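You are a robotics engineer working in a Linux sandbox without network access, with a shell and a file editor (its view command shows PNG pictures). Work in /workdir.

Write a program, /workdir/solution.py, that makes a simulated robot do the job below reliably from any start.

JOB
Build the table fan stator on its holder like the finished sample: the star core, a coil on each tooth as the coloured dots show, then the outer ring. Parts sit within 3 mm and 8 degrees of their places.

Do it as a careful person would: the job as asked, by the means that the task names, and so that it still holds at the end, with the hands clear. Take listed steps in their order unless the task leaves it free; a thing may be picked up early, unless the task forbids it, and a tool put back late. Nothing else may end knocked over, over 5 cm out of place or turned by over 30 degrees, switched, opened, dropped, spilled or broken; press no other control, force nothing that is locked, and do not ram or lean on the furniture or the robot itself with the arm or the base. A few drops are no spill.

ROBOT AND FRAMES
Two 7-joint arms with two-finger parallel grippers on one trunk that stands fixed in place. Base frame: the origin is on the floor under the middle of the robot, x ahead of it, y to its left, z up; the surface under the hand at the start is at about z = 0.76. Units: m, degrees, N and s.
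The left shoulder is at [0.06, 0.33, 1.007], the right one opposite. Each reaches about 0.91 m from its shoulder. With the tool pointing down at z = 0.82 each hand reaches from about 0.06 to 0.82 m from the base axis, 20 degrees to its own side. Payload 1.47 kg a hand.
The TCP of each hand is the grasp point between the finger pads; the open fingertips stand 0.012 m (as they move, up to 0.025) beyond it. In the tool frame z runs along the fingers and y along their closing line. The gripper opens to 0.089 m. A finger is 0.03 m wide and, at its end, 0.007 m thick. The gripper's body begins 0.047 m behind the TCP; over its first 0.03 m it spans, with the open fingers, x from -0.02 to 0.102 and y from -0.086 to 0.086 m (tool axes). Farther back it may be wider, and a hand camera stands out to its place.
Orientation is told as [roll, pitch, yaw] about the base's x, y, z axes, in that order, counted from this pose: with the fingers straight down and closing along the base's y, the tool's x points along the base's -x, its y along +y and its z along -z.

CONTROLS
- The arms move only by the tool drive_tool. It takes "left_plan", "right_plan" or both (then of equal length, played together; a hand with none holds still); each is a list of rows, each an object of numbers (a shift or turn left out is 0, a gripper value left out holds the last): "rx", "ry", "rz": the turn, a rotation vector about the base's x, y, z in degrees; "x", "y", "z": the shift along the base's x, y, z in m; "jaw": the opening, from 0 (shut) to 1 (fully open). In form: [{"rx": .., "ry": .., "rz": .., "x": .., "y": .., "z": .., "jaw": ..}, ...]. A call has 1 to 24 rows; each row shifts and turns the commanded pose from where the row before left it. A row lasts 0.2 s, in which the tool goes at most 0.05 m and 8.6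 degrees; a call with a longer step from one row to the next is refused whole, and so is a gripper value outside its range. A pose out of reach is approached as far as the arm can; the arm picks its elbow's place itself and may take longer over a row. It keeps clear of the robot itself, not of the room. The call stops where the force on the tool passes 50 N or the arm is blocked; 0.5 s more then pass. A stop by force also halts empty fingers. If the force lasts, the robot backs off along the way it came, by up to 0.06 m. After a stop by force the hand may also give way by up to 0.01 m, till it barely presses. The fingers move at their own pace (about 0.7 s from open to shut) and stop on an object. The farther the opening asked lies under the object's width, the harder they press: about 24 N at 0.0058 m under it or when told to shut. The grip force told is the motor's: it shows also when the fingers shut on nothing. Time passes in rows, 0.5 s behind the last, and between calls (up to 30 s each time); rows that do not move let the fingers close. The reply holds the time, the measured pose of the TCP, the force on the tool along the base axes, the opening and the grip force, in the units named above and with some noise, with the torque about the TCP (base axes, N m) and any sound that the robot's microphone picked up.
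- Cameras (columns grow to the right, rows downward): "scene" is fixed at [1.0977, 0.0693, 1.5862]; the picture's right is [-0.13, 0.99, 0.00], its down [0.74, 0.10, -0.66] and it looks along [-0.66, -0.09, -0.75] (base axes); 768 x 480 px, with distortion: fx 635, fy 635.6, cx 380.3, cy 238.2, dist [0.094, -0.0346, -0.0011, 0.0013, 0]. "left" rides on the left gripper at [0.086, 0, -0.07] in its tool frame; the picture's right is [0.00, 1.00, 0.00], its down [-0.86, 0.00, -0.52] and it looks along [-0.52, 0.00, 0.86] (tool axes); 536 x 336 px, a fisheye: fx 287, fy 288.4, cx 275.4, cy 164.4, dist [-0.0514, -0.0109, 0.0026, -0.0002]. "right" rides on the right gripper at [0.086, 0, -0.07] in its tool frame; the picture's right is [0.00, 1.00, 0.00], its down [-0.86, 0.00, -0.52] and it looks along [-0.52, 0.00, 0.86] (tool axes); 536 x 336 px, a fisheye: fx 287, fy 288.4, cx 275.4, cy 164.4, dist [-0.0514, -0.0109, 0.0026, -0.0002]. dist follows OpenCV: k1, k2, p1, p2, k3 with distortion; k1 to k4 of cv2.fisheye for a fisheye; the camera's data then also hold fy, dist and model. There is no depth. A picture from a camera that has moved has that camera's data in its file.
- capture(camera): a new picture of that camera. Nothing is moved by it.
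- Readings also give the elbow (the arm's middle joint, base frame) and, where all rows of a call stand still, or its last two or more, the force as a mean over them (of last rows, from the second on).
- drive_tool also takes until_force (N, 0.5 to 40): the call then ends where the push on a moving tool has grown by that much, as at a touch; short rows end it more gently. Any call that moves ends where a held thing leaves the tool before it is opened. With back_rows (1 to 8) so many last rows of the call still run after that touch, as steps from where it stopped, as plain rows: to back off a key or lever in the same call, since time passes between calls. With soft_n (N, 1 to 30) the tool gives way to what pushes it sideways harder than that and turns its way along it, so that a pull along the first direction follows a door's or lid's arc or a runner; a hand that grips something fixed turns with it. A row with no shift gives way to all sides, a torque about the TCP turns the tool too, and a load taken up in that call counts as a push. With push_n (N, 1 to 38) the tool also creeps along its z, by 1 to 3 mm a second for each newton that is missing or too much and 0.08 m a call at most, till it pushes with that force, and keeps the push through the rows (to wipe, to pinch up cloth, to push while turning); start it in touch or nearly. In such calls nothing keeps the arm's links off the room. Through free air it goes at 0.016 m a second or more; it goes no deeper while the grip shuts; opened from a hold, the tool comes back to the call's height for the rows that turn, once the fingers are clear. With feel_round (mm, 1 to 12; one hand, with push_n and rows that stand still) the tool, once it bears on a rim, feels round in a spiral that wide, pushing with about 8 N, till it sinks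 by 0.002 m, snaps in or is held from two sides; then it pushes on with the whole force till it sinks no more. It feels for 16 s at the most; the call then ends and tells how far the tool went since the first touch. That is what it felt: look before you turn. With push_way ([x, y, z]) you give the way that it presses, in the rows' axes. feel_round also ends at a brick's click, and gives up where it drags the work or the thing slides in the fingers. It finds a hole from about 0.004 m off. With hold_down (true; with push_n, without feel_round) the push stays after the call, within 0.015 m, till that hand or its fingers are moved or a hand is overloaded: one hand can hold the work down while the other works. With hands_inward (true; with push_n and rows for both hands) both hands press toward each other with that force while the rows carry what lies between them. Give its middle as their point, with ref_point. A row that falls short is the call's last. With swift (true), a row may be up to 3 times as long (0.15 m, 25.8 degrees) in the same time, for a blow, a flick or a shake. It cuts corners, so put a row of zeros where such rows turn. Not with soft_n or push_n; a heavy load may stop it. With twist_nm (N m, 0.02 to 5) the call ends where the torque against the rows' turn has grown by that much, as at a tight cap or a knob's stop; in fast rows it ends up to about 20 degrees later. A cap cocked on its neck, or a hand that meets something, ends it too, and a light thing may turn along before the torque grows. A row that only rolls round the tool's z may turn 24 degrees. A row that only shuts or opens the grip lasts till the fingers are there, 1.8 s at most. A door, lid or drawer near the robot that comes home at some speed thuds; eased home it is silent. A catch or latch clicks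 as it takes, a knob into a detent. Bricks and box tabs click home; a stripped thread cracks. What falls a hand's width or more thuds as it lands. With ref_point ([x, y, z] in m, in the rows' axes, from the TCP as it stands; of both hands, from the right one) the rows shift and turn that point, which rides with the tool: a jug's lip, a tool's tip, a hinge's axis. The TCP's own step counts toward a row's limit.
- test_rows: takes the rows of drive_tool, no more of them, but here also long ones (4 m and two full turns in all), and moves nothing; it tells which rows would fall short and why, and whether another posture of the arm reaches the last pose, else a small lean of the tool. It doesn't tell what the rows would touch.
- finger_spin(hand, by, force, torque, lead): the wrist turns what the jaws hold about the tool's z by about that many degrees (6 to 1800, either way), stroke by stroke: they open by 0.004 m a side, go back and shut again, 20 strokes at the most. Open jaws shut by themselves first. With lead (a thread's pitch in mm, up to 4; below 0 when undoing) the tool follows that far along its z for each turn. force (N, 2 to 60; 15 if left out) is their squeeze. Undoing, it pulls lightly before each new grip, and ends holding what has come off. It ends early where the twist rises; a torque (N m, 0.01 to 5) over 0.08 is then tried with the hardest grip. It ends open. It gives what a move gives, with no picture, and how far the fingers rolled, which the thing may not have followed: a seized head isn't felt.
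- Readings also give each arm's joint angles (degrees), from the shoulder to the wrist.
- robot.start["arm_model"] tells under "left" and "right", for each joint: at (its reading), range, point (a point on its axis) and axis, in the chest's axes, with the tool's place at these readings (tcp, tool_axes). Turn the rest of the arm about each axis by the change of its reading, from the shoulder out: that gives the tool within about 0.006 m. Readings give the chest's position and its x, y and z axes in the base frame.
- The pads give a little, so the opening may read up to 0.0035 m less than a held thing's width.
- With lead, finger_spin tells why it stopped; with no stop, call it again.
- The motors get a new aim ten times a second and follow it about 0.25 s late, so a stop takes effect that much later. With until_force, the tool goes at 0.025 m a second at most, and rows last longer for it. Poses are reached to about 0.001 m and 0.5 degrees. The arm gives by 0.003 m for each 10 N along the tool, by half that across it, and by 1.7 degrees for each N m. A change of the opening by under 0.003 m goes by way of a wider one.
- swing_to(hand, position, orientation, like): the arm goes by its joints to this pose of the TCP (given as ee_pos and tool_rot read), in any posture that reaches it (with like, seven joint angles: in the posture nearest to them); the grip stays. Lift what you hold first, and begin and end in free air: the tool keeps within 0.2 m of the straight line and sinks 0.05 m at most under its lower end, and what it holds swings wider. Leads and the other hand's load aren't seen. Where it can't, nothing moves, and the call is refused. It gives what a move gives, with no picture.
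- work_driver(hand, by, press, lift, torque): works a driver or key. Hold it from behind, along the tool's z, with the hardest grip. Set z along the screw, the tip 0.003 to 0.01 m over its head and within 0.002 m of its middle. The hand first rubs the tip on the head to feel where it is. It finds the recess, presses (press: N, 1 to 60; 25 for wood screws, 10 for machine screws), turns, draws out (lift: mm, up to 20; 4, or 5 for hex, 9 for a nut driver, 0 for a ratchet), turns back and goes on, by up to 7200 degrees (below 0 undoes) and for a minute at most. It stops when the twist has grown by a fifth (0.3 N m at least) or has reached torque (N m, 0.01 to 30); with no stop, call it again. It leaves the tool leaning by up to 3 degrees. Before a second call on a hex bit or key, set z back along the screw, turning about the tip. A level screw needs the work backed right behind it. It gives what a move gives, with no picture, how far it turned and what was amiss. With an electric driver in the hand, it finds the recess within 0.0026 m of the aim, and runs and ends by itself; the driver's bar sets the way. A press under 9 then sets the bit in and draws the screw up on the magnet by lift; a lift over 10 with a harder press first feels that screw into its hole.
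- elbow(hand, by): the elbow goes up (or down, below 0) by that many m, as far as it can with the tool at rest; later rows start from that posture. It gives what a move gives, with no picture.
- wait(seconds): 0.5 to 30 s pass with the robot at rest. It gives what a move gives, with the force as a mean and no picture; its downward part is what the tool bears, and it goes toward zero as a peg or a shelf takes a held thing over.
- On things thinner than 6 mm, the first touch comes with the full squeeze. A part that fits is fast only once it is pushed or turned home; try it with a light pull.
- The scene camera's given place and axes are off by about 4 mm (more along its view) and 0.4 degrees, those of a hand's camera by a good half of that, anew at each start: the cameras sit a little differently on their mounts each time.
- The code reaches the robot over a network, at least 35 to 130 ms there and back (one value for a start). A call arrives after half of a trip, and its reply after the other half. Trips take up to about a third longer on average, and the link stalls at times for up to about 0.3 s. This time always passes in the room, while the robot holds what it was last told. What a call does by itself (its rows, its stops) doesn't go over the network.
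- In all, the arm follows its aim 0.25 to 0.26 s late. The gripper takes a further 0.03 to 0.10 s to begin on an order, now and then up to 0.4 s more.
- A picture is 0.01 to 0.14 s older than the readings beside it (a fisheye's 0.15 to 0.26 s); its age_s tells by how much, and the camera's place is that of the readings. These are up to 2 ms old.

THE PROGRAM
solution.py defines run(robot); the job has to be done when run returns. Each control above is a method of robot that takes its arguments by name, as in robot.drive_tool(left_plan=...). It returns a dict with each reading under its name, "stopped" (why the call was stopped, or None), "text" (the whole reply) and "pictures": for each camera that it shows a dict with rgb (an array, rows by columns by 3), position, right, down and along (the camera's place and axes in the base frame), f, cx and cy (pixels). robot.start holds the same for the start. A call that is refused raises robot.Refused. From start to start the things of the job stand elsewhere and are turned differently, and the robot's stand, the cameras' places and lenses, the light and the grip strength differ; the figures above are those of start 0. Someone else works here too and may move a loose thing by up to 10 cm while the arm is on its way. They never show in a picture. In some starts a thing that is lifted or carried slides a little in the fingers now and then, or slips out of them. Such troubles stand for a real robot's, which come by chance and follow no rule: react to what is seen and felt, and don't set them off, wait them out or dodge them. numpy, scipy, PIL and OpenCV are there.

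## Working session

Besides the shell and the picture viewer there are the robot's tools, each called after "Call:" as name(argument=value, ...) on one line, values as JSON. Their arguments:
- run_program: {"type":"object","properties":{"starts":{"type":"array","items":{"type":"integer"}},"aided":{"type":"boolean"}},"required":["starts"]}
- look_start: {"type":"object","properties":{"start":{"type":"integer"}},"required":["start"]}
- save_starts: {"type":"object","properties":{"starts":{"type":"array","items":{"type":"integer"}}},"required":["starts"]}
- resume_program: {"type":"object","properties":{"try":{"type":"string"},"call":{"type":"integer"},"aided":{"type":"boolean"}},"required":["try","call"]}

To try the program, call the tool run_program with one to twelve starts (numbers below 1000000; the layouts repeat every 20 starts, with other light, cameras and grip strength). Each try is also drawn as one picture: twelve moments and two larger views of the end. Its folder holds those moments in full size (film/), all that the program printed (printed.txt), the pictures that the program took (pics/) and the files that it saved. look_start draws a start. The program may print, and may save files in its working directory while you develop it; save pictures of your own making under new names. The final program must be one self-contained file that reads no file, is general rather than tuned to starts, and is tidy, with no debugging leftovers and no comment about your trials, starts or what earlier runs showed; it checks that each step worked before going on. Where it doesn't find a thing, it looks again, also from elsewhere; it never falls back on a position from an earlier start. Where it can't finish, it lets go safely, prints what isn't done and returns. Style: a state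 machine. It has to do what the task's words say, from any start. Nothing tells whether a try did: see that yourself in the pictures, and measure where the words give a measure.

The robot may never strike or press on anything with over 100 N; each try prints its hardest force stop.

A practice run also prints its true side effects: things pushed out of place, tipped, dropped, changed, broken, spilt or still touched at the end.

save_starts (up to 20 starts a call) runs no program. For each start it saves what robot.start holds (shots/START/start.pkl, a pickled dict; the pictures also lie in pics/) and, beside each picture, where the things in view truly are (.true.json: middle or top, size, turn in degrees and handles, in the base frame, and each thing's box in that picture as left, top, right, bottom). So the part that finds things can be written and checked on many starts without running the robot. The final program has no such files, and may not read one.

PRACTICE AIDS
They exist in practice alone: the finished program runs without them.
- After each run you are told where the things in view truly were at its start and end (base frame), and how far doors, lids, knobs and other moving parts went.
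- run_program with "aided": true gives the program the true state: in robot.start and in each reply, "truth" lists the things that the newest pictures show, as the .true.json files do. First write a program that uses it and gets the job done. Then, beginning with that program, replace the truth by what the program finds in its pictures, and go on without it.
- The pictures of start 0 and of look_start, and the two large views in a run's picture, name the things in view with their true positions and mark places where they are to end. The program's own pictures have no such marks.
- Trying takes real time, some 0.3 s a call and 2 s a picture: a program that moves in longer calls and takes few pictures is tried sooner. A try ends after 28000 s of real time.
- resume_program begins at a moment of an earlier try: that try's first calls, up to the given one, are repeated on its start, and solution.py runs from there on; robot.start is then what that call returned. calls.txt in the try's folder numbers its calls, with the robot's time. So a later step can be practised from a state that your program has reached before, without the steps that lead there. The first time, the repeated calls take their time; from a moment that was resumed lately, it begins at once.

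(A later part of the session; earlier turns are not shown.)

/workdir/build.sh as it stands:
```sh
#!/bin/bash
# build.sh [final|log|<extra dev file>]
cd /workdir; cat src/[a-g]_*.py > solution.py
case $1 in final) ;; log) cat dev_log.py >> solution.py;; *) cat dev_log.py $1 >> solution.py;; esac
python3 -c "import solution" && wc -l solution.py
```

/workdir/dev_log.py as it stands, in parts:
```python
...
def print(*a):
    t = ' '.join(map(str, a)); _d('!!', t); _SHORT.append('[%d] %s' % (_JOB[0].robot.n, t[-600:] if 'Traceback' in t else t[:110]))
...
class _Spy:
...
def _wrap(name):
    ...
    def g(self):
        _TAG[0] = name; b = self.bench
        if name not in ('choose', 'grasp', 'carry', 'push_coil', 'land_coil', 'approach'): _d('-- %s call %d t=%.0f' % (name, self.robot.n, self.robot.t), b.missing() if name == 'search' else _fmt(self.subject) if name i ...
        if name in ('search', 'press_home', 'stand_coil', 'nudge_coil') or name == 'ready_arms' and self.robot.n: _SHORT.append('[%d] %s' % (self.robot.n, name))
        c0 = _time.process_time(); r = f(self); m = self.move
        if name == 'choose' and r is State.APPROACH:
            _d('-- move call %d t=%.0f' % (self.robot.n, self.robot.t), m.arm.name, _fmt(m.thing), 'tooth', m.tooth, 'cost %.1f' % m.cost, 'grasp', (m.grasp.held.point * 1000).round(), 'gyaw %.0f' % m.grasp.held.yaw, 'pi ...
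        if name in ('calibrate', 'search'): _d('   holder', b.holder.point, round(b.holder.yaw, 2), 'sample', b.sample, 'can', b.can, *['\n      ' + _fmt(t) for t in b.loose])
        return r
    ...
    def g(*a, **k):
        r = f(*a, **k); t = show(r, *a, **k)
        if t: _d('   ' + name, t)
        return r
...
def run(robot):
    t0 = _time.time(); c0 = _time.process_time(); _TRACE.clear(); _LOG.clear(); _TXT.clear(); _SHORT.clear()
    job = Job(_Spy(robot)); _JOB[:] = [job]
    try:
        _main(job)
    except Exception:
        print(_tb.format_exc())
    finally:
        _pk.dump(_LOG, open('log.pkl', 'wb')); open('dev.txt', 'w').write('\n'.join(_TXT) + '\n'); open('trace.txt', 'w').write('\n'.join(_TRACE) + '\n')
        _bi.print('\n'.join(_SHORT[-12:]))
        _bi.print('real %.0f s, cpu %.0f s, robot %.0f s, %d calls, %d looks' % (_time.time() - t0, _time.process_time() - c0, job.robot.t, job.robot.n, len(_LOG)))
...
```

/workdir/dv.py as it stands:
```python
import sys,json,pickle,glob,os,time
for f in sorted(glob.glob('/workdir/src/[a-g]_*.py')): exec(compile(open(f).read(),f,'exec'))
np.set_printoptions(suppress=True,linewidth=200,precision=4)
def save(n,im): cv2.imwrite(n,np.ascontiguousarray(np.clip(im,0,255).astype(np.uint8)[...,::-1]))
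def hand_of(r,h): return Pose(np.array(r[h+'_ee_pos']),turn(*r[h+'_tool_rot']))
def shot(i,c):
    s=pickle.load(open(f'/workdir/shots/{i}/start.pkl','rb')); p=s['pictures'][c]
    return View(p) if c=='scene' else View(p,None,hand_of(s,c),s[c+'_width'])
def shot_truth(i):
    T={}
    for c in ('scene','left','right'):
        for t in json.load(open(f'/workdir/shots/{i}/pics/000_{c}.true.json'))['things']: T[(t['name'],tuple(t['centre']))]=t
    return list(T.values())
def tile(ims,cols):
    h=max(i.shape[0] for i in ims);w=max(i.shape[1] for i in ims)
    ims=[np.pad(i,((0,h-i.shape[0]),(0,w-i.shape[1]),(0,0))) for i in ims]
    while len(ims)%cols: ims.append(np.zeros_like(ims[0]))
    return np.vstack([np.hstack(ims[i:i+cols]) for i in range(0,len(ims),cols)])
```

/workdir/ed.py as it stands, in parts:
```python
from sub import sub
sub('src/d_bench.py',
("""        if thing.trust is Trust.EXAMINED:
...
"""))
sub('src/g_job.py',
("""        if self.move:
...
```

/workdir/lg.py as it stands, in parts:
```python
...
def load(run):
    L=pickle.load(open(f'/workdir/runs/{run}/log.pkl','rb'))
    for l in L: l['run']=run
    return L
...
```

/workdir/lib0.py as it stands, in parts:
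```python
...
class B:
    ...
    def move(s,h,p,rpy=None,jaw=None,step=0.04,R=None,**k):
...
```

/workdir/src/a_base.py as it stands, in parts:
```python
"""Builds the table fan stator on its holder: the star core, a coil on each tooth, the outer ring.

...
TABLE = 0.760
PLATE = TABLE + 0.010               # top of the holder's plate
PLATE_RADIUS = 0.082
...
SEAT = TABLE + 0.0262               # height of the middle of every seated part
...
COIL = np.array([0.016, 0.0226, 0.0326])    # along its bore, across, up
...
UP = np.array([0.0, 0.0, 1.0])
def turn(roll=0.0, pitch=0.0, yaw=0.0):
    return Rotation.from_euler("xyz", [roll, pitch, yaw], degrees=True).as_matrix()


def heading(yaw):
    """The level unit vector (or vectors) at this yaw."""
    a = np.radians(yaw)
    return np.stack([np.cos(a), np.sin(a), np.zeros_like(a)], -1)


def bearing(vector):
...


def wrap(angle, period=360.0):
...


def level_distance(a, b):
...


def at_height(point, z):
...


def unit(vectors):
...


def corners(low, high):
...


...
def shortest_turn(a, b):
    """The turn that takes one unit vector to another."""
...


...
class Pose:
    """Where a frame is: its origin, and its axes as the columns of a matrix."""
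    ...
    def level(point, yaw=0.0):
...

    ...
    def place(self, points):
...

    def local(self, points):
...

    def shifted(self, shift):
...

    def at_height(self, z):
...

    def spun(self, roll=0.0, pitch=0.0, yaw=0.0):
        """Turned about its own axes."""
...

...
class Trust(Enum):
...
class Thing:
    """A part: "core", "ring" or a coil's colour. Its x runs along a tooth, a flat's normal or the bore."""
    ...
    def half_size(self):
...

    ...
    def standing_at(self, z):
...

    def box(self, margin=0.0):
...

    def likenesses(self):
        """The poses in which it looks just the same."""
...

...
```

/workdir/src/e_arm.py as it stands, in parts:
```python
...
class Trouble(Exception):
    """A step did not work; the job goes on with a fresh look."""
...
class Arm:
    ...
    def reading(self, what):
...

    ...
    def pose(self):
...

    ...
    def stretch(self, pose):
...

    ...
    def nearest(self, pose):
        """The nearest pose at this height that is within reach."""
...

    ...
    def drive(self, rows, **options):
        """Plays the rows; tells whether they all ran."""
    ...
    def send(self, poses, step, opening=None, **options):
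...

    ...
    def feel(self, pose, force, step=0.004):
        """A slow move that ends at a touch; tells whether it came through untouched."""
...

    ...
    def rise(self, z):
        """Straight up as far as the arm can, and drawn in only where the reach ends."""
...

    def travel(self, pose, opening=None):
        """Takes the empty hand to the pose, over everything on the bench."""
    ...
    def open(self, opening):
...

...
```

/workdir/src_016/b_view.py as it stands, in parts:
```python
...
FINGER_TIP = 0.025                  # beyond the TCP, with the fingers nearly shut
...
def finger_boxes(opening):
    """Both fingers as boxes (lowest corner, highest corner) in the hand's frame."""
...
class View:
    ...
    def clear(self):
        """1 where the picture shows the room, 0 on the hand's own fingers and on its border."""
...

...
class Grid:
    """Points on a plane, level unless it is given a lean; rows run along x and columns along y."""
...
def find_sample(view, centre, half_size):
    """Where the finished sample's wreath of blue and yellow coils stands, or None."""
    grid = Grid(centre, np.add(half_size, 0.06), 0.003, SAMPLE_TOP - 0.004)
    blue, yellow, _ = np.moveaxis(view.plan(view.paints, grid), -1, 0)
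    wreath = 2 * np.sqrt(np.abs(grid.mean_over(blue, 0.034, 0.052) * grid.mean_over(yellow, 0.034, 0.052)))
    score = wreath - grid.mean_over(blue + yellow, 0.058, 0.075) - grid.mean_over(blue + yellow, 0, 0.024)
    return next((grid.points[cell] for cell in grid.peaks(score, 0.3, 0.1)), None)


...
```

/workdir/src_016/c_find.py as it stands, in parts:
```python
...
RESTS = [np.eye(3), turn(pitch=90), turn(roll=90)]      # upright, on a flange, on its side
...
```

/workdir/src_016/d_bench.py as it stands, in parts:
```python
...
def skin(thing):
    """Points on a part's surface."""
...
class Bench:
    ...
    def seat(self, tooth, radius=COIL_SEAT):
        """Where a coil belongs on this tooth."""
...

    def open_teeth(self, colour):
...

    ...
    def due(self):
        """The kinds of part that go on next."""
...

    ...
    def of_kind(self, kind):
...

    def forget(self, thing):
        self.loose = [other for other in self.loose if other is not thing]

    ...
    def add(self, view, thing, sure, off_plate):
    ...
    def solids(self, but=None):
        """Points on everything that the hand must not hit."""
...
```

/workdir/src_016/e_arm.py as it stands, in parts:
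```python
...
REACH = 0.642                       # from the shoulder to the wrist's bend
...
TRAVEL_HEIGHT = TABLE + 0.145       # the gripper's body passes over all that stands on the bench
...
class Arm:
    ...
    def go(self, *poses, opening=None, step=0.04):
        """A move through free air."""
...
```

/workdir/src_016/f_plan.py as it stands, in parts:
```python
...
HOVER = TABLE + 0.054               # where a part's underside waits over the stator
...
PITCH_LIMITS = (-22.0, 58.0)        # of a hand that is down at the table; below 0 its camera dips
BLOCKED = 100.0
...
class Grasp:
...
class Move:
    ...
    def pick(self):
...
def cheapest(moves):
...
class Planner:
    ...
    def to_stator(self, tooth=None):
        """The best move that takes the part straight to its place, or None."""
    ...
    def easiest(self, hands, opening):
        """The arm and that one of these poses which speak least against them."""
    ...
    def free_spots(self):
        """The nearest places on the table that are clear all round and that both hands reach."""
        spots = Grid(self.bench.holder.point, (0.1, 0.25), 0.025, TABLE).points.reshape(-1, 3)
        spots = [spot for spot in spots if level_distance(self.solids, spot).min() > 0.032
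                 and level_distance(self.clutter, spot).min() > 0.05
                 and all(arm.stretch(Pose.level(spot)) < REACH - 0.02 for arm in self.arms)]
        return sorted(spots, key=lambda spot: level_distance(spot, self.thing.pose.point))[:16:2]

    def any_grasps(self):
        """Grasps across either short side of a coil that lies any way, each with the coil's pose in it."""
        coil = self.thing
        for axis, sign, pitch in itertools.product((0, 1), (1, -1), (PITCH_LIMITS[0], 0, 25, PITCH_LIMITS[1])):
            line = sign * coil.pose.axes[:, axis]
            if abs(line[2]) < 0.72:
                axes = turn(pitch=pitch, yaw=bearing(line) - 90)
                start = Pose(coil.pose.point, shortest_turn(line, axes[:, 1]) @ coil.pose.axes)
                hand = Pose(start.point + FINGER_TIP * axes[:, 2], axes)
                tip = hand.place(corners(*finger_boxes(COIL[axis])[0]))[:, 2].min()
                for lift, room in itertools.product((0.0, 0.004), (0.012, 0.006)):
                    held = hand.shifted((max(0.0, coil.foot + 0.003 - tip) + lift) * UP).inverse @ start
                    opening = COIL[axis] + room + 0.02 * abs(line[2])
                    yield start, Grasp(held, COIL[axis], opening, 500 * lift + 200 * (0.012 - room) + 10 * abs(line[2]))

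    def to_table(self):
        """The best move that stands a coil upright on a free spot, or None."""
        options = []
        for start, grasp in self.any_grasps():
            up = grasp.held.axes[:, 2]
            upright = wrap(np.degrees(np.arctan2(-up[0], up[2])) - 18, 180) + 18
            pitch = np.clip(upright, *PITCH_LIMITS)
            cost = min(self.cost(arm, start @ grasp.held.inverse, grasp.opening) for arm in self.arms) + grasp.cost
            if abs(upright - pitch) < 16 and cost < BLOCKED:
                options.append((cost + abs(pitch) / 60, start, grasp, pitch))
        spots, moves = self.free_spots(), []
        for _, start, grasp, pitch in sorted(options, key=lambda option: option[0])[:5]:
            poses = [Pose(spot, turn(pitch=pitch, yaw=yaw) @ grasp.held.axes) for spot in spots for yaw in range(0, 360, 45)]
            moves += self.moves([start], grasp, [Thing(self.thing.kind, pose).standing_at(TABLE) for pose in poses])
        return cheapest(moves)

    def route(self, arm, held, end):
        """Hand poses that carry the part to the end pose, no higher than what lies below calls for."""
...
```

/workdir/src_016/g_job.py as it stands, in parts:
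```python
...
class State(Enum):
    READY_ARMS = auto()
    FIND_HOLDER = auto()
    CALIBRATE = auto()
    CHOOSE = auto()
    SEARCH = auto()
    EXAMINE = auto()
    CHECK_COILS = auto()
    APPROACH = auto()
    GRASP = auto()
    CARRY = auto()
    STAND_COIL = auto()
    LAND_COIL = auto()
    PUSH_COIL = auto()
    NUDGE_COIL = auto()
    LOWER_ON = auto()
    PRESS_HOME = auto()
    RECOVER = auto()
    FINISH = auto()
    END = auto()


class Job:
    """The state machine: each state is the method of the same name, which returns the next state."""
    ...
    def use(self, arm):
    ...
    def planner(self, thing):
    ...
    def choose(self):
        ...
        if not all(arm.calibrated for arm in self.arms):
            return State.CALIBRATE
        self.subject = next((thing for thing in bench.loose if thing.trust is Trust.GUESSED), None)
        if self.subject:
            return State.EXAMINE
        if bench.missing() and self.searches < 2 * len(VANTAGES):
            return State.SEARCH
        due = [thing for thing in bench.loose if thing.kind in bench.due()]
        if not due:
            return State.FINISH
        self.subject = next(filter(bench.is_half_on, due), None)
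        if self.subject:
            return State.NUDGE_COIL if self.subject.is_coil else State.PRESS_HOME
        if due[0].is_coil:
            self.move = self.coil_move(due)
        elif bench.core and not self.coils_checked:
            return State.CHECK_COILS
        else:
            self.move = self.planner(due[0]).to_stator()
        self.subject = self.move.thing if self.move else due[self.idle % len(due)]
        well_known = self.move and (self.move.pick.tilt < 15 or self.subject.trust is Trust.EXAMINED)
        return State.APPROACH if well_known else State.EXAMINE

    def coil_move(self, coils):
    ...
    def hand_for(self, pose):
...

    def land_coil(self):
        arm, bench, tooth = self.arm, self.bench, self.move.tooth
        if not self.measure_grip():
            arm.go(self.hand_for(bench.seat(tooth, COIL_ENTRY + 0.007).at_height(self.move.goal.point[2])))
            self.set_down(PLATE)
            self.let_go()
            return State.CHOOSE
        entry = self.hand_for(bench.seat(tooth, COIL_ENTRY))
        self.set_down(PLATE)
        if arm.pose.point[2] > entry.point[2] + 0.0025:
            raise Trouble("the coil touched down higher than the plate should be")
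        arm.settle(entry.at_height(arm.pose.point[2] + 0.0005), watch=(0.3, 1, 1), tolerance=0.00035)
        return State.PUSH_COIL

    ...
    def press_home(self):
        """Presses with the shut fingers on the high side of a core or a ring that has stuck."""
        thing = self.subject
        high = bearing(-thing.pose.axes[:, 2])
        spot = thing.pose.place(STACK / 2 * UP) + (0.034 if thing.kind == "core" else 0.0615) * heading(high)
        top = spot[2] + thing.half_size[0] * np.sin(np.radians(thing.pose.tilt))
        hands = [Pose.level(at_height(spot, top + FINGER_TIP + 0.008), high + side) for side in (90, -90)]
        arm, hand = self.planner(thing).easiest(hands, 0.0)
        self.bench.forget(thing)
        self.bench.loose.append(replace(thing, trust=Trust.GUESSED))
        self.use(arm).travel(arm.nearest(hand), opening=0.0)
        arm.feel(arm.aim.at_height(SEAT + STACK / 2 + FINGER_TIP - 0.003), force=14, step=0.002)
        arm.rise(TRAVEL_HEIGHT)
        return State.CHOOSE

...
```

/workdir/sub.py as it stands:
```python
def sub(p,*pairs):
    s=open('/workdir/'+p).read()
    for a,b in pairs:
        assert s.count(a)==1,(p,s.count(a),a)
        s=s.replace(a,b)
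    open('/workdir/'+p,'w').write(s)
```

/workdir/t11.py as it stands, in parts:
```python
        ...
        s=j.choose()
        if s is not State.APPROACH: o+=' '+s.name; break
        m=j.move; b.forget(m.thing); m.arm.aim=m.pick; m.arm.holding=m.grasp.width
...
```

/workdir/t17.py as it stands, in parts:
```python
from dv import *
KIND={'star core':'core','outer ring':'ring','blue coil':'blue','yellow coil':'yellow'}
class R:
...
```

```bash
cd /workdir && python3 - <<'E'
from sub import sub
sub('src/f_plan.py',
('''    def to_table(self):
        """The best move that stands a coil upright on a free spot, or None."""
        options = []
        for start, grasp in self.any_grasps():
            up = grasp.held.axes[:, 2]
            upright = wrap(np.degrees(np.arctan2(-up[0], up[2])) - 18, 180) + 18
            pitch = np.clip(upright, *PITCH_LIMITS)
            cost = min(self.cost(arm, start @ grasp.held.inverse, grasp.opening) for arm in self.arms) + grasp.cost
            if abs(upright - pitch) < 16 and cost < BLOCKED:
                options.append((cost + abs(pitch) / 60, start, grasp, pitch))
''','''    def to_table(self):
        """The best move that stands a coil on a free spot, else one that lays it there as it lies; or None."""
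        options = []
        for start, grasp in self.any_grasps():
            up = grasp.held.axes[:, 2]
            upright = wrap(np.degrees(np.arctan2(-up[0], up[2])) - 18, 180) + 18
            pitch = np.clip(upright, *PITCH_LIMITS)
            if abs(upright - pitch) > 16:
                flat = upright - wrap(upright, 90) + 0.0
                pitch, grasp = np.clip(wrap(upright, 90), *PITCH_LIMITS), replace(grasp, cost=grasp.cost + 8)
            cost = min(self.cost(arm, start @ grasp.held.inverse, grasp.opening) for arm in self.arms) + grasp.cost
            if cost < BLOCKED:
                options.append((cost + abs(pitch) / 60, start, grasp, pitch))
'''))
sub('src/f_plan.py',("                flat = upright - wrap(upright, 90) + 0.0\n",""))
E
cat > t19.py <<'E'
# random lying coils: is there a move?
from dv import *
KIND={'star core':'core','outer ring':'ring','blue coil':'blue','yellow coil':'yellow'}
class R:
    class Refused(Exception): pass
rng=np.random.default_rng(int(sys.argv[1])); mode=sys.argv[2]; N=int(sys.argv[3]); bad=0; two=0
for n in range(N):
    i=int(rng.integers(20))
    r=R(); r.start=pickle.load(open(f'shots/{i}/start.pkl','rb')); T=shot_truth(i)
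    H=at_height(np.array([t for t in T if 'sample' in t['name']][0]['centre'])-[0.034,0.325,0],PLATE)
    j=Job(r); b=j.bench; b.holder=Pose.level(H); b.sample=H+(0.034,0.325,0); b.can=H+(0.156,-0.266,0); b.colours=['blue','yellow']*4
    b.core=Pose.level(at_height(H,SEAT))
    b.loose=[Thing(KIND[t['name']],Pose.level(t['centre'],t['yaw'])) for t in T if t['name'] in KIND and t['name']!='star core']
    k=int(rng.integers(8)); 
    for tooth in rng.permutation(8)[:k]:
        b.filled.add(int(tooth)); b.forget(b.of_kind(b.colours[tooth])[0])
    c0=[t for t in b.loose if t.is_coil][0]; b.forget(c0)
    S=b.solids()
    while True:
        rest=RESTS[rng.integers(3)] if mode!='lie' else RESTS[1+rng.integers(2)]
        if mode=='plate': rad=rng.uniform(0.05,0.08); z=PLATE
        elif mode=='edge': rad=rng.uniform(0.09,0.12); z=TABLE
        else: rad=rng.uniform(0.1,0.25); z=TABLE
        ang=rng.uniform(0,360); p=H+rad*heading(ang)
        c=Thing(c0.kind,Pose(p,turn(yaw=rng.uniform(0,360))@rest),Trust.EXAMINED); c=replace(c,pose=c.standing_at(z))
        q=np.abs(c.pose.local(S[S[:,2]>z+0.001]))
        if not (q<COIL/2+0.0005).all(1).any() and level_distance(c.pose.point,b.sample)>0.1 and p[0]<H[0]+0.13 and level_distance(p,b.can)>0.1: break
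    out=''; ok=False
    for step in range(4):
        b.loose.append(c); pl=j.planner(c)
        m=cheapest(pl.to_stator(t) for t in b.open_teeth(c.kind)) if c.pose.tilt<12 else None
        if m: ok=True; break
        m=pl.to_table()
        if not m: break
        b.forget(c); g=m.goal
        # settle on the nearest rest
        a=np.abs(g.axes[2]).argmax(); g=Pose(g.point,shortest_turn(g.axes[:,a]*np.sign(g.axes[2,a]),UP)@g.axes)
        c=Thing(c.kind,g,Trust.EXAMINED); c=replace(c,pose=c.standing_at(TABLE)); c=replace(c,pose=max(c.likenesses(),key=lambda p:p.axes[2,2]))
        out+=f' {m.cost:.1f}/t{m.pick.tilt:.0f}->{c.pose.tilt:.0f}'
    bad+=not ok; two+=step>1
    if not ok or step>1: print(i,'filled',k,'r %.0f ang %.0f'%(rad*1000,ang),'rest',np.abs(rest[2]).argmax(),out,'OK' if ok else 'NONE')
print(mode,'bad',bad,'two',two,'of',N)
E
./build.sh final; (python3 t19.py 0 plate 60 > /tmp/a.txt 2>&1 &  python3 t19.py 1 edge 60 > /tmp/b.txt 2>&1; wait); cat /tmp/a.txt /tmp/b.txt
```

```text
1678 solution.py
4 filled 3 r 57 ang 19 rest 0  NONE
19 filled 1 r 56 ang 339 rest 1  NONE
9 filled 2 r 65 ang 59 rest 1  NONE
13 filled 7 r 71 ang 284 rest 1  NONE
4 filled 6 r 62 ang 27 rest 1  NONE
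1 filled 0 r 75 ang 323 rest 1  10.9/t0->90 6.3/t22->0 OK
0 filled 3 r 75 ang 64 rest 1  NONE
19 filled 0 r 58 ang 299 rest 2  NONE
3 filled 2 r 71 ang 211 rest 0  NONE
5 filled 5 r 70 ang 31 rest 0  9.7/t0->90 4.4/t22->0 OK
plate bad 8 two 2 of 60
8 filled 0 r 112 ang 195 rest 1  12.4/t25->90 2.7/t22->0 OK
5 filled 1 r 104 ang 211 rest 0  12.7/t0->90 6.1/t22->0 OK
9 filled 7 r 108 ang 290 rest 1  9.5/t0->90 8.0/t0->90 8.0/t0->90 8.0/t0->90 NONE
3 filled 1 r 94 ang 139 rest 1  10.9/t0->90 3.0/t22->0 OK
6 filled 3 r 109 ang 222 rest 1  NONE
9 filled 7 r 108 ang 24 rest 0  8.2/t0->90 8.0/t0->90 8.0/t0->90 8.0/t0->90 NONE
11 filled 3 r 97 ang 178 rest 1  11.0/t0->90 4.7/t22->0 OK
18 filled 1 r 119 ang 249 rest 1  NONE
6 filled 4 r 96 ang 357 rest 0  13.3/t0->90 2.1/t58->0 OK
19 filled 6 r 107 ang 284 rest 1  8.4/t0->90 7.9/t22->0 OK
edge bad 4 two 8 of 60
```

```bash
cd /workdir && python3 - <<'E'
from sub import sub
sub('src/f_plan.py',
('''                hand = Pose(start.point + FINGER_TIP * axes[:, 2], axes)
                tip = hand.place(corners(*finger_boxes(COIL[axis])[0]))[:, 2].min()
                for lift, room in itertools.product((0.0, 0.004), (0.012, 0.006)):
                    held = hand.shifted((max(0.0, coil.foot + 0.003 - tip) + lift) * UP).inverse @ start
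                    opening = COIL[axis] + room + 0.02 * abs(line[2])
                    yield start, Grasp(held, COIL[axis], opening, 500 * lift + 200 * (0.012 - room) + 10 * abs(line[2]))
''','''                for aside, lift, room in itertools.product((0.0, 0.014, -0.014), (0.0, 0.004), (0.012, 0.006)):
                    hand = Pose(start.point + axes @ (aside, 0, FINGER_TIP), axes)
                    tip = hand.place(corners(*finger_boxes(COIL[axis])[0]))[:, 2].min()
                    held = hand.shifted((max(0.0, coil.foot + 0.003 - tip) + lift) * UP).inverse @ start
                    cost = 200 * abs(aside) + 500 * lift + 200 * (0.012 - room) + 10 * abs(line[2])
                    if held.point[2] > -FINGER_TIP - 0.009:
                        yield start, Grasp(held, COIL[axis], COIL[axis] + room + 0.02 * abs(line[2]), cost)
'''),
('''        spots, moves = self.free_spots(), []
        for _, start, grasp, pitch in sorted(options, key=lambda option: option[0])[:5]:
''','''        spots, moves = self.free_spots(), []
        for cost, start, grasp, pitch in sorted(options, key=lambda option: option[0]):
            if any(move.cost < cost + 1 for move in moves):
                break
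'''),
("spots = [spot for spot in spots if level_distance(self.solids, spot).min() > 0.032","spots = [spot for spot in spots if level_distance([self.thing.pose.point, *self.solids], spot).min() > 0.032"),
)
sub('src/f_plan.py',("        spots = [spot for spot in spots if level_distance([self.thing.pose.point, *self.solids], spot).min() > 0.032",
"        taken = np.vstack([self.solids, self.thing.pose.point])\n        spots = [spot for spot in spots if level_distance(taken, spot).min() > 0.032"))
E
./build.sh final; time (python3 t19.py 0 plate 60 > /tmp/a.txt 2>&1 &  python3 t19.py 1 edge 60 > /tmp/b.txt 2>&1; wait); cat /tmp/a.txt /tmp/b.txt
```

```text
1682 solution.py
4 filled 3 r 57 ang 19 rest 0  NONE
19 filled 1 r 56 ang 339 rest 1  NONE
9 filled 2 r 65 ang 59 rest 1  NONE
13 filled 7 r 71 ang 284 rest 1  NONE
4 filled 6 r 62 ang 27 rest 1  NONE
1 filled 0 r 75 ang 323 rest 1  10.9/t0->90 6.3/t22->0 OK
0 filled 3 r 75 ang 64 rest 1  14.2/t0->90 2.8/t22->0 OK
5 filled 5 r 70 ang 31 rest 0  9.7/t0->90 4.4/t22->0 OK
plate bad 5 two 3 of 60
9 filled 7 r 108 ang 290 rest 1  9.5/t0->90 8.1/t0->90 8.1/t0->90 8.1/t0->90 NONE
9 filled 7 r 108 ang 24 rest 0  8.2/t0->90 8.3/t0->90 4.0/t22->0 OK
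18 filled 1 r 119 ang 249 rest 1  NONE
19 filled 6 r 107 ang 284 rest 1  8.4/t0->90 7.9/t22->0 OK
edge bad 2 two 3 of 60
real	0m36.690s
user	1m6.535s
sys	0m0.459s
```

```bash
cd /workdir && cat > /tmp/patch.py <<'E'
s=open('/workdir/t19.py').read()
s=s.replace("    out=''; ok=False","    out=''; ok=False\n    if len(sys.argv)>4 and i!=int(sys.argv[4]): continue")
s=s.replace("        b.forget(c); g=m.goal","""        if len(sys.argv)>4:
            print('H',H,'coil',c.pose.point-H,c.pose.yaw,'spots',len(pl.free_spots()),[tuple(((s-H)[:2]*1000).round()) for s in pl.free_spots()][:4], m.cost, m.grasp.cost)
            for st,gr in pl.any_grasps():
                if gr.cost<0.5: h=st@gr.held.inverse; up=gr.held.axes[:,2]; print('   ',round(h.tilt),round(h.yaw),'upright',round(wrap(np.degrees(np.arctan2(-up[0], up[2])) - 18, 180) + 18),[round(pl.cost(a,h,gr.opening),1) for a in j.arms])
        b.forget(c); g=m.goal""")
open('/workdir/t19.py','w').write(s)
E
python3 /tmp/patch.py; python3 t19.py 1 edge 60 9 | sed 's/np.float64//g' | head -60
```

```text
H [0.44 0.1  0.77] coil [-0.0966  0.062   0.0013] -162.14627243769857 spots 8 [((-100.0), (100.0)), ((-100.0), (125.0)), ((-50.0), (125.0)), ((-75.0), (150.0))] 7.262747011783514 0.0
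    22 -252 upright 68 [(3.7), (3.7)]
    0 -252 upright 90 [(0.0), (0.0)]
    25 -252 upright -65 [(1.3), 100.0]
    58 -252 upright -32 [100.0, 100.0]
    22 -72 upright 68 [(2.2), 100.0]
    0 -72 upright 90 [(0.0), (0.0)]
    25 -72 upright -65 [(2.0), 100.0]
    58 -72 upright -32 [(108.0), 100.0]
H [0.44 0.1  0.77] coil [ 0.0373 -0.1015  0.0013] -133.08560804034784 spots 8 [((75.0), (-100.0)), ((75.0), (-150.0)), ((100.0), (-125.0)), ((-75.0), (-100.0))] 9.52248561022161 8.0
    22 -223 upright 68 [(112.9), (112.9)]
    0 -223 upright 90 [(8.1), (8.1)]
    25 -223 upright -65 [(3.1), (4.3)]
    58 -223 upright -32 [(107.0), (113.0)]
    22 -43 upright 68 [(105.9), 100.0]
    0 -43 upright 90 [(1.4), 100.0]
    25 -43 upright -65 [(5.7), 100.0]
    58 -43 upright -32 [(114.1), 100.0]
H [0.44 0.1  0.77] coil [ 0.075  -0.1     0.0013] -135.00000000000003 spots 8 [((50.0), (-125.0)), ((100.0), (-75.0)), ((-25.0), (-200.0)), ((-75.0), (-125.0))] 8.107548305072523 8.0
    22 -225 upright 68 [(112.9), (113.2)]
    0 -225 upright 90 [(8.5), (8.5)]
    25 -225 upright -65 [(1.3), (2.4)]
    58 -225 upright -32 [(106.8), (112.8)]
    22 -45 upright 68 [(104.9), 100.0]
    0 -45 upright 90 [(0.0), 100.0]
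    25 -45 upright -65 [(9.2), 100.0]
    58 -45 upright -32 [(114.1), 100.0]
H [0.44 0.1  0.77] coil [ 0.1    -0.075   0.0013] -135.00000000000003 spots 8 [((75.0), (-100.0)), ((75.0), (-125.0)), ((75.0), (-150.0)), ((-75.0), (-100.0))] 8.107548305072523 8.0
    22 -225 upright 68 [(9.4), (9.7)]
    0 -225 upright 90 [(5.6), (5.6)]
    25 -225 upright -65 [(1.2), (2.2)]
    58 -225 upright -32 [(106.8), (112.8)]
    22 -45 upright 68 [(104.9), 100.0]
    0 -45 upright 90 [(0.0), 100.0]
    25 -45 upright -65 [(9.2), 100.0]
    58 -45 upright -32 [(114.5), 100.0]
H [0.44 0.1  0.77] coil [ 0.075  -0.1     0.0013] -135.00000000000003 spots 8 [((50.0), (-125.0)), ((100.0), (-75.0)), ((-25.0), (-200.0)), ((-75.0), (-125.0))] 8.107548305072523 8.0
    22 -225 upright 68 [(112.9), (113.2)]
    0 -225 upright 90 [(8.5), (8.5)]
    25 -225 upright -65 [(1.3), (2.4)]
    58 -225 upright -32 [(106.8), (112.8)]
    22 -45 upright 68 [(104.9), 100.0]
    0 -45 upright 90 [(0.0), 100.0]
    25 -45 upright -65 [(9.2), 100.0]
    58 -45 upright -32 [(114.1), 100.0]
9 filled 7 r 108 ang 290 rest 1  9.5/t0->90 8.1/t0->90 8.1/t0->90 8.1/t0->90 NONE
H [0.44 0.1  0.77] coil [ 0.0986  0.0429 -0.002 ] 18.783452751533176 spots 8 [((100.0), (75.0)), ((100.0), (-75.0)), ((100.0), (-100.0)), ((0.0), (150.0))] 8.159624233443491 8.0
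    22 19 upright 68 [100.0, (105.9)]
    0 19 upright 90 [(1.0), (0.0)]
    25 19 upright -65 [100.0, 100.0]
    58 19 upright -32 [100.0, 100.0]
    22 -161 upright 68 [100.0, (9.9)]
    0 -161 upright 90 [(4.4), (4.0)]
    25 -161 upright -65 [(3.8), (3.3)]
    58 -161 upright -32 [(112.4), (109.2)]
H [0.44 0.1  0.77] coil [ 0.1    0.075 -0.002] 45.0 spots 8 [((25.0), (125.0)), ((0.0), (150.0)), ((-25.0), (150.0)), ((-50.0), (125.0))] 8.279752361514035 8.0
    22 45 upright 68 [100.0, (105.9)]
    0 45 upright 90 [100.0, (0.0)]
    25 45 upright -65 [100.0, (5.5)]
    58 45 upright -32 [100.0, 100.0]
```

```bash
cd /workdir && python3 - <<'E'
from sub import sub
sub('src/f_plan.py',
('''        """The nearest places on the table that are clear all round and that both hands reach."""
''','''        """Near and roomy places on the table that both hands reach."""
'''),
('''        spots = [spot for spot in spots if level_distance(taken, spot).min() > 0.032
                 and level_distance(self.clutter, spot).min() > 0.05
                 and all(arm.stretch(Pose.level(spot)) < REACH - 0.02 for arm in self.arms)]
        return sorted(spots, key=lambda spot: level_distance(spot, self.thing.pose.point))[:16:2]
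''','''        spots = spots[[all(arm.stretch(Pose.level(spot)) < REACH - 0.02 for arm in self.arms) for spot in spots]]
        room = np.array([min(level_distance(taken, spot).min(), level_distance(self.clutter, spot).min() - 0.05, 0.06)
                         for spot in spots])
        order = np.argsort(level_distance(spots, self.thing.pose.point) - 5 * room)
        return spots[order][room[order] > 0.032][:16:2]

    def way_out(self):
        """The level direction in which the part has the most room."""
        standing = self.solids[self.solids[:, 2] > self.thing.foot + 0.003]
        return max(heading(np.arange(0, 360, 15.0)),
                   key=lambda way: level_distance(standing, self.thing.pose.point + 0.025 * way).min())
'''),
("        taken = np.vstack([self.solids, self.thing.pose.point])\n","        taken = np.vstack([self.solids, skin(self.thing)])\n"),
)
sub('src/d_bench.py',
('''    def forget(self, thing):
''','''    def is_astray(self, thing):
        """Whether a loose part has fallen over or lies on the holder."""
        return thing.pose.tilt > 12 or level_distance(thing.pose.point, self.holder.point) < PLATE_RADIUS + 0.012

    def doubt(self, thing, shift=0.0):
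        """Marks a part that has been touched as one to be measured anew."""
        self.forget(thing)
        self.loose.append(Thing(thing.kind, thing.pose.shifted(shift), Trust.GUESSED))

    def forget(self, thing):
'''))
sub('src/g_job.py',
("    STAND_COIL = auto()\n","    STAND_COIL = auto()\n    DRAG_COIL = auto()\n"),
('''        if not due:
            return State.FINISH
''','''        due = list(filter(bench.is_astray, due)) or due
        if not due:
            return State.FINISH
'''),
("        elif bench.core and not self.coils_checked:\n","        elif bench.core and not self.coils_checked and not bench.is_astray(due[0]):\n"),
('''        well_known = self.move and (self.move.pick.tilt < 15 or self.subject.trust is Trust.EXAMINED)
        return State.APPROACH if well_known else State.EXAMINE
''','''        examined = self.subject.trust is Trust.EXAMINED
        if self.move and (examined or self.move.pick.tilt < 15):
            return State.APPROACH
        return State.DRAG_COIL if examined and self.subject.is_coil else State.EXAMINE
'''),
('''        self.bench.forget(thing)
        self.bench.loose.append(replace(thing, trust=Trust.GUESSED))
''','''        self.bench.doubt(thing)
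'''),
('''    def land_coil(self):
''','''    def drag_coil(self):
        """Draws a coil that the fingers cannot get round into the open, with their shut tips on its top."""
        coil, planner = self.subject, self.planner(self.subject)
        way = planner.way_out()
        top = at_height(coil.pose.point + 0.004 * way, coil.box()[:, 2].max() + FINGER_TIP)
        arm, hand = planner.easiest([Pose.level(top, bearing(way) + yaw) for yaw in range(0, 360, 90)], 0.0)
        self.bench.doubt(coil, 0.02 * way)
        self.use(arm).travel(arm.nearest(hand.shifted(0.025 * UP)), opening=0.0)
        if not arm.feel(hand.shifted(-0.006 * UP), force=3, step=0.002):
            arm.send([arm.aim.shifted(0.02 * way)], 0.003, push_n=3)
            arm.aim = arm.pose
        arm.rise(TRAVEL_HEIGHT)
        self.coils_checked = False
        return State.CHOOSE

    def land_coil(self):
'''))
E
./build.sh final; time (python3 t19.py 2 table 60 > /tmp/a.txt 2>&1 &  python3 t19.py 1 edge 80 > /tmp/b.txt 2>&1; wait); cat /tmp/a.txt /tmp/b.txt; python3 t11.py | cut -c1-220
```

```text
1716 solution.py
13 filled 4 r 102 ang 321 rest 0  9.1/t0->90 5.5/t22->0 OK
table bad 0 two 1 of 60
9 filled 7 r 108 ang 290 rest 1  9.6/t0->90 8.2/t0->90 8.2/t0->90 8.2/t0->90 NONE
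9 filled 7 r 108 ang 24 rest 0  8.4/t0->90 3.9/t22->0 OK
18 filled 1 r 119 ang 249 rest 1  NONE
19 filled 6 r 107 ang 284 rest 1  8.5/t0->90 4.5/t22->0 OK
2 filled 5 r 102 ang 309 rest 0  17.0/t0->90 8.2/t0->90 4.5/t22->0 OK
edge bad 2 two 4 of 80
 0 lc:0.5/10/54 lb4:0.6/10/54 ly1:0.6/16/54 rb6:0.7/13/54 ry3:0.8/15/54 lb2:1.2/14/54 lb0:1.6/5/54 EXAMINE 3s
 1 lc:0.6/11/54 lb4:0.2/4/54 lb2:0.5/9/54 rb6:0.8/9/54 ry3:0.7/15/54 ry7:1.0/16/54 ly1:2.1/14/54 lb0:2.0/15/54 EXAMINE 4s
 2 lc:0.6/11/54 lb4:0.2/4/54 lb2:0.5/8/54 ly1:0.6/14/54 lb6:0.6/13/54 ry7:1.7/4/54 ry3:1.5/23/54 lb0:2.6/21/54 EXAMINE 4s
 3 lc:0.7/9/54 lb2:0.6/10/54 lb4:0.8/15/54 ly1:1.0/13/54 rb6:1.1/16/54 ry3:0.9/15/54 ry5:1.2/17/54 rb0R:2.0/13/54 ry7R:2.1/17/54 rr:1.4/11/57 FINISH 4s
 4 lc:0.5/10/54 ly5:0.4/6/54 ly1:0.6/11/54 lb4:0.3/6/54 lb2:0.6/10/54 rb6:0.7/7/54 ry7:0.7/13/54 rb0:0.9/16/54 EXAMINE 5s
 5 lc:0.5/11/54 lb4:0.7/12/54 lb2:0.8/14/54 rb6:0.8/8/54 ry3:0.6/11/54 ry7:1.1/17/54 rb0:3.5/21/54 ry1R:4.2/26/105 ry:0.6/11/27(relay) ry5:0.4/7/54 rr:1.4/10/57 FINISH 4s
 6 lc:0.5/9/54 ly5:0.2/5/54 ly3:0.3/6/54 lb4:0.5/8/54 lb2:0.8/15/54 lb6:0.9/16/54 ly1:1.1/20/54 lb0:2.1/10/54 ry7R:6.2/28/54 rr:1.4/10/57 FINISH 4s
 7 lc:0.6/10/54 ly3:0.3/6/54 lb2:0.4/7/54 lb0:0.7/11/54 lb4:0.6/12/54 ry5:0.8/10/54 ly1:1.3/18/54 lb6:1.1/24/54 EXAMINE 4s
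 8 rc:0.5/10/54 ry5:0.2/4/54 lb2:0.8/9/54 rb6:0.7/7/54 ry3:1.3/21/54 rb4:1.3/18/54 ry7:1.3/20/54 rb0:1.9/16/54 EXAMINE 3s
 9 lc:0.5/10/54 ly5:0.3/5/54 lb6:0.5/18/54 lb2:0.6/11/54 ly1:0.9/20/54 lb4:1.1/19/54 rb0:1.2/14/54 ry7:0.9/17/54 ry3:1.3/21/54 rr:1.5/12/57 FINISH 4s
10 lc:0.6/11/54 ry7:0.8/11/54 ry5:0.9/14/54 rb6:1.1/20/54 lb2:1.2/17/54 lb4:0.9/17/54 ly1:1.2/15/54 rb0:2.2/12/54 EXAMINE 3s
11 lc:0.4/8/54 ly5:0.4/11/54 ly3:0.4/9/54 lb0:0.6/9/54 lb2:0.6/8/54 ly1:0.6/10/54 rb6:0.8/11/54 rb4:1.0/16/54 ry7:1.0/18/54 rr:1.5/12/57 FINISH 4s
12 lc:0.6/10/54 ly3:0.5/8/54 lb4:0.2/4/54 lb6:0.7/12/54 ly1:0.8/14/54 lb2:1.0/17/54 ry7:1.6/17/54 lb0R:2.5/21/54 ryR:1.7/9/33(relay) ly5:1.4/30/54 lr:1.5/11/57 FINISH 4s
13 rc:0.6/11/54 ry5:0.2/5/54 rb4:0.2/6/54 rb2:0.3/5/54 rb6:0.3/6/54 ly1:0.6/5/54 ly3:0.7/13/54 rb0:1.2/12/54 ry7:1.3/19/54 rr:1.6/13/57 FINISH 4s
14 rc:1.2/9/54 ry3:0.4/8/54 rb6:0.6/9/54 ry7:0.8/8/54 ry5:0.8/15/54 rb4:1.0/14/54 lb2:1.9/16/54 ry1R:2.7/9/54 rb0:2.7/15/54 rr:1.5/12/57 FINISH 3s
15 lc:0.5/10/54 ly3:0.3/6/54 lb6:0.3/7/54 lb4:0.7/12/54 lb2:0.8/14/54 ly5:0.9/13/54 lb0R:2.0/17/54 ly7R:2.1/14/54 ly1:2.5/10/54 lr:1.5/12/57 FINISH 3s
16 lc:0.6/11/54 ly3:0.4/6/54 lb6:0.5/9/54 lb2:0.7/10/54 ly1:0.8/16/54 lb4:1.0/16/54 ry5:1.4/17/54 lb0:2.6/21/54 EXAMINE 4s
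17 lc:0.6/10/54 ly5:0.4/6/54 ly1:0.5/19/54 lb6:0.7/15/54 lb4:0.7/13/54 lb2:1.0/16/54 rb0:1.1/15/54 ry7:1.1/18/54 EXAMINE 5s
18 lc:0.5/10/54 lb4:0.2/4/54 rb6:0.7/9/54 ry7:0.5/11/54 ry5:0.8/13/54 ry3:0.9/15/54 lb2:1.0/11/54 rb0:2.3/17/54 ry1R:3.8/20/54 rr:1.4/10/57 FINISH 4s
19 rc:0.5/9/54 ry5:0.4/8/54 rb6:0.5/8/54 ry3:0.6/11/54 rb2:0.6/10/54 lb0:1.0/12/54 ry7:1.4/14/54 rb4:1.3/18/54 ry1R:2.2/25/54 rr:1.4/11/57 FINISH 4s
real	0m39.212s
user	1m6.517s
sys	0m0.579s
```

```bash
cd /workdir && python3 - <<'E'
from sub import sub
sub('src/f_plan.py',("level_distance(self.clutter, spot).min() - 0.05, 0.06)","level_distance(self.clutter, spot).min() - 0.05, 0.09)"))
sub('t11.py',("        if s is not State.APPROACH:","        if s is State.EXAMINE and j.subject.trust is Trust.SEEN: b.forget(j.subject); b.loose.append(replace(j.subject,trust=Trust.EXAMINED)); o+=' (ex)'; continue\n        if s is not State.APPROACH:"))
E
./build.sh final; time (python3 t19.py 3 edge 80 > /tmp/a.txt 2>&1 &  python3 t19.py 1 edge 80 > /tmp/b.txt 2>&1; wait); cat /tmp/a.txt /tmp/b.txt; python3 t11.py 0 1 2 4 5 7 8 10 12 16 17| sed 's/.* \(.* .* .* .* .* .* .*\)$/\1/'
```

```text
1716 solution.py
14 filled 3 r 119 ang 283 rest 0  8.7/t0->90 7.9/t22->0 OK
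7 filled 5 r 107 ang 38 rest 0  12.0/t25->90 5.4/t22->0 OK
13 filled 6 r 108 ang 283 rest 1  8.9/t0->90 4.6/t22->0 OK
14 filled 7 r 118 ang 68 rest 0  9.0/t0->90 4.2/t22->0 OK
15 filled 0 r 118 ang 43 rest 0  9.5/t0->90 4.8/t22->0 OK
17 filled 1 r 111 ang 125 rest 1  NONE
6 filled 3 r 106 ang 334 rest 0  10.7/t0->90 4.4/t22->0 OK
14 filled 1 r 114 ang 306 rest 1  9.3/t0->90 5.5/t22->0 OK
6 filled 3 r 99 ang 257 rest 1  NONE
13 filled 2 r 102 ang 341 rest 0  12.9/t0->90 8.3/t0->90 8.2/t0->90 6.8/t22->0 NONE
18 filled 7 r 102 ang 267 rest 1  NONE
edge bad 4 two 8 of 80
9 filled 7 r 108 ang 290 rest 1  9.6/t0->90 8.2/t0->90 8.2/t0->90 8.2/t0->90 NONE
9 filled 7 r 108 ang 24 rest 0  8.5/t0->90 6.2/t22->0 OK
18 filled 1 r 119 ang 249 rest 1  NONE
19 filled 6 r 107 ang 284 rest 1  8.6/t0->90 2.8/t22->0 OK
2 filled 5 r 102 ang 309 rest 0  17.0/t0->90 8.2/t0->90 4.5/t22->0 OK
edge bad 2 two 4 of 80
ry5:0.8/8/54 (ex) ly:3.2/6/15(relay) ry7:0.9/18/54 rr:1.8/17/57 FINISH 6s
lb0:2.0/15/54 (ex) ry:1.1/8/15(relay) ry5:0.5/10/54 rr:1.4/11/57 FINISH 4s
lb0:2.6/21/54 (ex) ry:0.9/11/15(relay) ry5:0.7/12/54 rr:1.5/12/57 FINISH 5s
rb0:0.9/16/54 (ex) ryR:0.5/8/15(relay) ry3:0.9/17/54 rr:1.4/11/57 FINISH 6s
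rb0:3.5/21/54 ry1R:4.2/26/105 ry:0.6/11/27(relay) ry5:0.4/7/54 rr:1.4/10/57 FINISH 5s
lb6:1.1/24/54 (ex) ry:0.9/9/15(relay) ry7:1.0/18/54 rr:1.4/10/57 FINISH 6s
rb0:1.9/16/54 (ex) ryR:6.7/19/33(relay) ly1:1.3/16/54 rr:1.7/11/57 FINISH 5s
rb0:2.2/12/54 (ex) ry:0.8/14/33(relay) ry3:0.8/13/54 rr:1.4/11/57 FINISH 5s
ry7:1.6/17/54 lb0R:2.5/21/54 ryR:1.7/9/33(relay) ly5:1.4/30/54 lr:1.5/11/57 FINISH 4s
lb0:2.6/21/54 (ex) ryR:1.0/13/33(relay) ry7:1.3/18/54 rr:1.5/12/57 FINISH 4s
ry7:1.1/18/54 (ex) ry:6.0/9/15(relay) ry3:1.1/17/54 rr:1.4/11/57 FINISH 6s
real	0m46.924s
user	1m28.129s
sys	0m0.450s
```

```bash
cd /workdir && python3 - <<'E'
from sub import sub
sub('src/f_plan.py',("Grid(self.bench.holder.point, (0.1, 0.25), 0.025, TABLE)","Grid(self.bench.holder.point - (0.05, 0, 0), (0.05, 0.25), 0.025, TABLE)"))
E
./build.sh final; time (python3 t19.py 3 edge 80 > /tmp/a.txt 2>&1 &  python3 t19.py 1 edge 80 > /tmp/b.txt 2>&1; wait); cat /tmp/a.txt /tmp/b.txt; python3 t11.py 0 1 2 4 5 7 8 10 12 16 17| sed 's/.* \(.* .* .* .* .* .* .*\)$/\1/'
```

```text
1716 solution.py
14 filled 3 r 119 ang 283 rest 0  8.7/t0->90 7.9/t22->0 OK
7 filled 5 r 107 ang 38 rest 0  12.1/t25->90 2.2/t58->0 OK
14 filled 7 r 118 ang 68 rest 0  9.0/t0->90 4.2/t22->0 OK
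15 filled 0 r 118 ang 43 rest 0  9.5/t0->90 4.8/t22->0 OK
17 filled 1 r 111 ang 125 rest 1  NONE
6 filled 3 r 106 ang 334 rest 0  10.7/t0->90 4.7/t22->0 OK
14 filled 1 r 114 ang 306 rest 1  9.3/t0->90 5.5/t22->0 OK
6 filled 3 r 99 ang 257 rest 1  NONE
13 filled 2 r 102 ang 341 rest 0  12.9/t0->90 6.0/t22->0 OK
18 filled 7 r 102 ang 267 rest 1  NONE
edge bad 3 two 7 of 80
9 filled 7 r 108 ang 290 rest 1  9.8/t0->90 3.9/t58->0 OK
9 filled 7 r 108 ang 24 rest 0  8.5/t0->90 3.8/t22->0 OK
18 filled 1 r 119 ang 249 rest 1  NONE
19 filled 6 r 107 ang 284 rest 1  8.6/t0->90 2.9/t22->0 OK
2 filled 5 r 102 ang 309 rest 0  17.2/t0->90 4.4/t22->0 OK
edge bad 1 two 4 of 80
ry5:0.8/8/54 (ex) ly:3.2/6/15(relay) ry7:0.9/18/54 rr:1.8/17/57 FINISH 5s
lb0:2.0/15/54 (ex) ry:1.1/8/15(relay) ry5:0.5/10/54 rr:1.4/11/57 FINISH 5s
lb0:2.6/21/54 (ex) ry:0.9/11/15(relay) ry5:0.7/12/54 rr:1.5/12/57 FINISH 4s
rb0:0.9/16/54 (ex) ryR:0.5/8/15(relay) ry3:0.9/17/54 rr:1.4/11/57 FINISH 5s
rb0:3.5/21/54 ry1R:4.2/26/105 ry:0.6/11/27(relay) ry5:0.4/7/54 rr:1.4/10/57 FINISH 4s
lb6:1.1/24/54 (ex) ry:0.9/9/15(relay) ry7:1.0/18/54 rr:1.4/10/57 FINISH 5s
rb0:1.9/16/54 (ex) ryR:6.7/19/33(relay) ly1:1.3/16/54 rr:1.7/11/57 FINISH 5s
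rb0:2.2/12/54 (ex) ry:0.8/14/33(relay) ry3:0.8/13/54 rr:1.4/11/57 FINISH 5s
ry7:1.6/17/54 lb0R:2.5/21/54 ryR:1.7/9/33(relay) ly5:1.4/30/54 lr:1.5/11/57 FINISH 4s
lb0:2.6/21/54 (ex) ryR:1.0/13/33(relay) ry7:1.3/18/54 rr:1.5/12/57 FINISH 4s
ry7:1.1/18/54 (ex) ry:6.0/9/15(relay) ry3:1.1/17/54 rr:1.4/11/57 FINISH 4s
real	0m40.009s
user	1m14.514s
sys	0m0.474s
```

```bash
cd /workdir && cat > dev_drop.py <<'E'


# ---------------- dev: deliberate drops
_FAULTS = {'core': {}, 'coil': {1: 'in', 3: 'out', 4: 'side', 6: 'side', 7: 'in'}, 'ring': {0: 'off'}}
_SHIFTS = {('core', 0), ('coil', 0), ('coil', 5), ('ring', 0)}
_carry = Job.carry; _DONE = set(); _FORCE = [0]
def _key(self):
    m = self.move; kind = 'coil' if m.thing.is_coil else m.thing.kind
    return kind, len(self.bench.filled) if kind == 'coil' else 0
def _faulty_carry(self):
    arm, m = self.arm, self.move; kind, n = _key(self)
    f = _FAULTS[kind].get(n)
    if not f or (kind, n) in _DONE or (kind == 'coil' and m.tooth is None): return _carry(self)
    _DONE.add((kind, n))
    way = self.planner(m.thing).route(arm, self.held, m.goal)
    arm.go(way[0], step=0.015); arm.go(*way[1:], step=0.03)
    if f == 'off': arm.go(arm.aim.shifted(0.018 * unit(at_height(m.start.point - m.goal.point, 0))))
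    else:
        if f == 'side': g = self.bench.seat(m.tooth, 0.066).spun(roll=42 if n == 4 else -42); _FORCE[0] = n == 4
        if f == 'in': g = self.bench.seat(m.tooth, 0.069).spun(pitch=-30)
        if f == 'out': g = self.bench.seat(m.tooth, 0.0635).spun(pitch=30)
        t = Thing(m.thing.kind, g)
        try:
            arm.go(self.hand_for(t.standing_at(HOVER))); arm.feel(self.hand_for(t.standing_at(PLATE + 0.004)), force=4)
        except Trouble: pass
    arm.open(arm.reading('width') + 0.008); arm.rise(arm.aim.point[2] + 0.05); arm.drive([{'jaw': 0.0}])
    raise Trouble('DROP ' + kind + ' ' + f)
Job.carry = _faulty_carry
_coil_move = Job.coil_move
def _forced(self, coils):
    if _FORCE[0] and coils[0].pose.tilt > 12: _FORCE[0] = 0; return None
    return _coil_move(self, coils)
Job.coil_move = _forced
_approach = Job.approach
def _shifted_approach(self):
    k = _key(self); m = self.move
    if k in _SHIFTS and ('s', k) not in _DONE and m.thing.trust is Trust.SEEN:
        _DONE.add(('s', k)); rng = np.random.default_rng(self.robot.n + int(1000 * self.bench.holder.point[0]))
        for _ in range(200):
            d = rng.uniform(0.05, 0.1) * heading(rng.uniform(0, 360)); t = Thing(m.thing.kind, m.thing.pose.shifted(d)); mv = replace(m, thing=t, start=m.start.shifted(d))
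            if level_distance(self.bench.solids(but=m.thing), t.pose.point).min() > t.half_size[0] + 0.015 and self.planner(m.thing).cost(m.arm, mv.pick, m.grasp.opening) < 3:
                self.bench.forget(m.thing); self.bench.loose.append(t); self.move = mv; print('SHIFT', t.kind, (d * 1000).round()); break
    return _approach(self)
Job.approach = _shifted_approach
def _main(job): _DONE.clear(); _FORCE[0] = 0; job.run()
E
sed -i "s/'press_home', 'stand_coil', 'nudge_coil')/'press_home', 'stand_coil', 'nudge_coil', 'drag_coil')/; s/if name in ('examine', 'press_home', 'nudge_coil')/if name in ('examine', 'press_home', 'nudge_coil', 'drag_coil')/; s/_SHORT\[-12:\]/_SHORT[-6:]/" dev_log.py; ./build.sh dev_drop.py
```

```text
1846 solution.py
```

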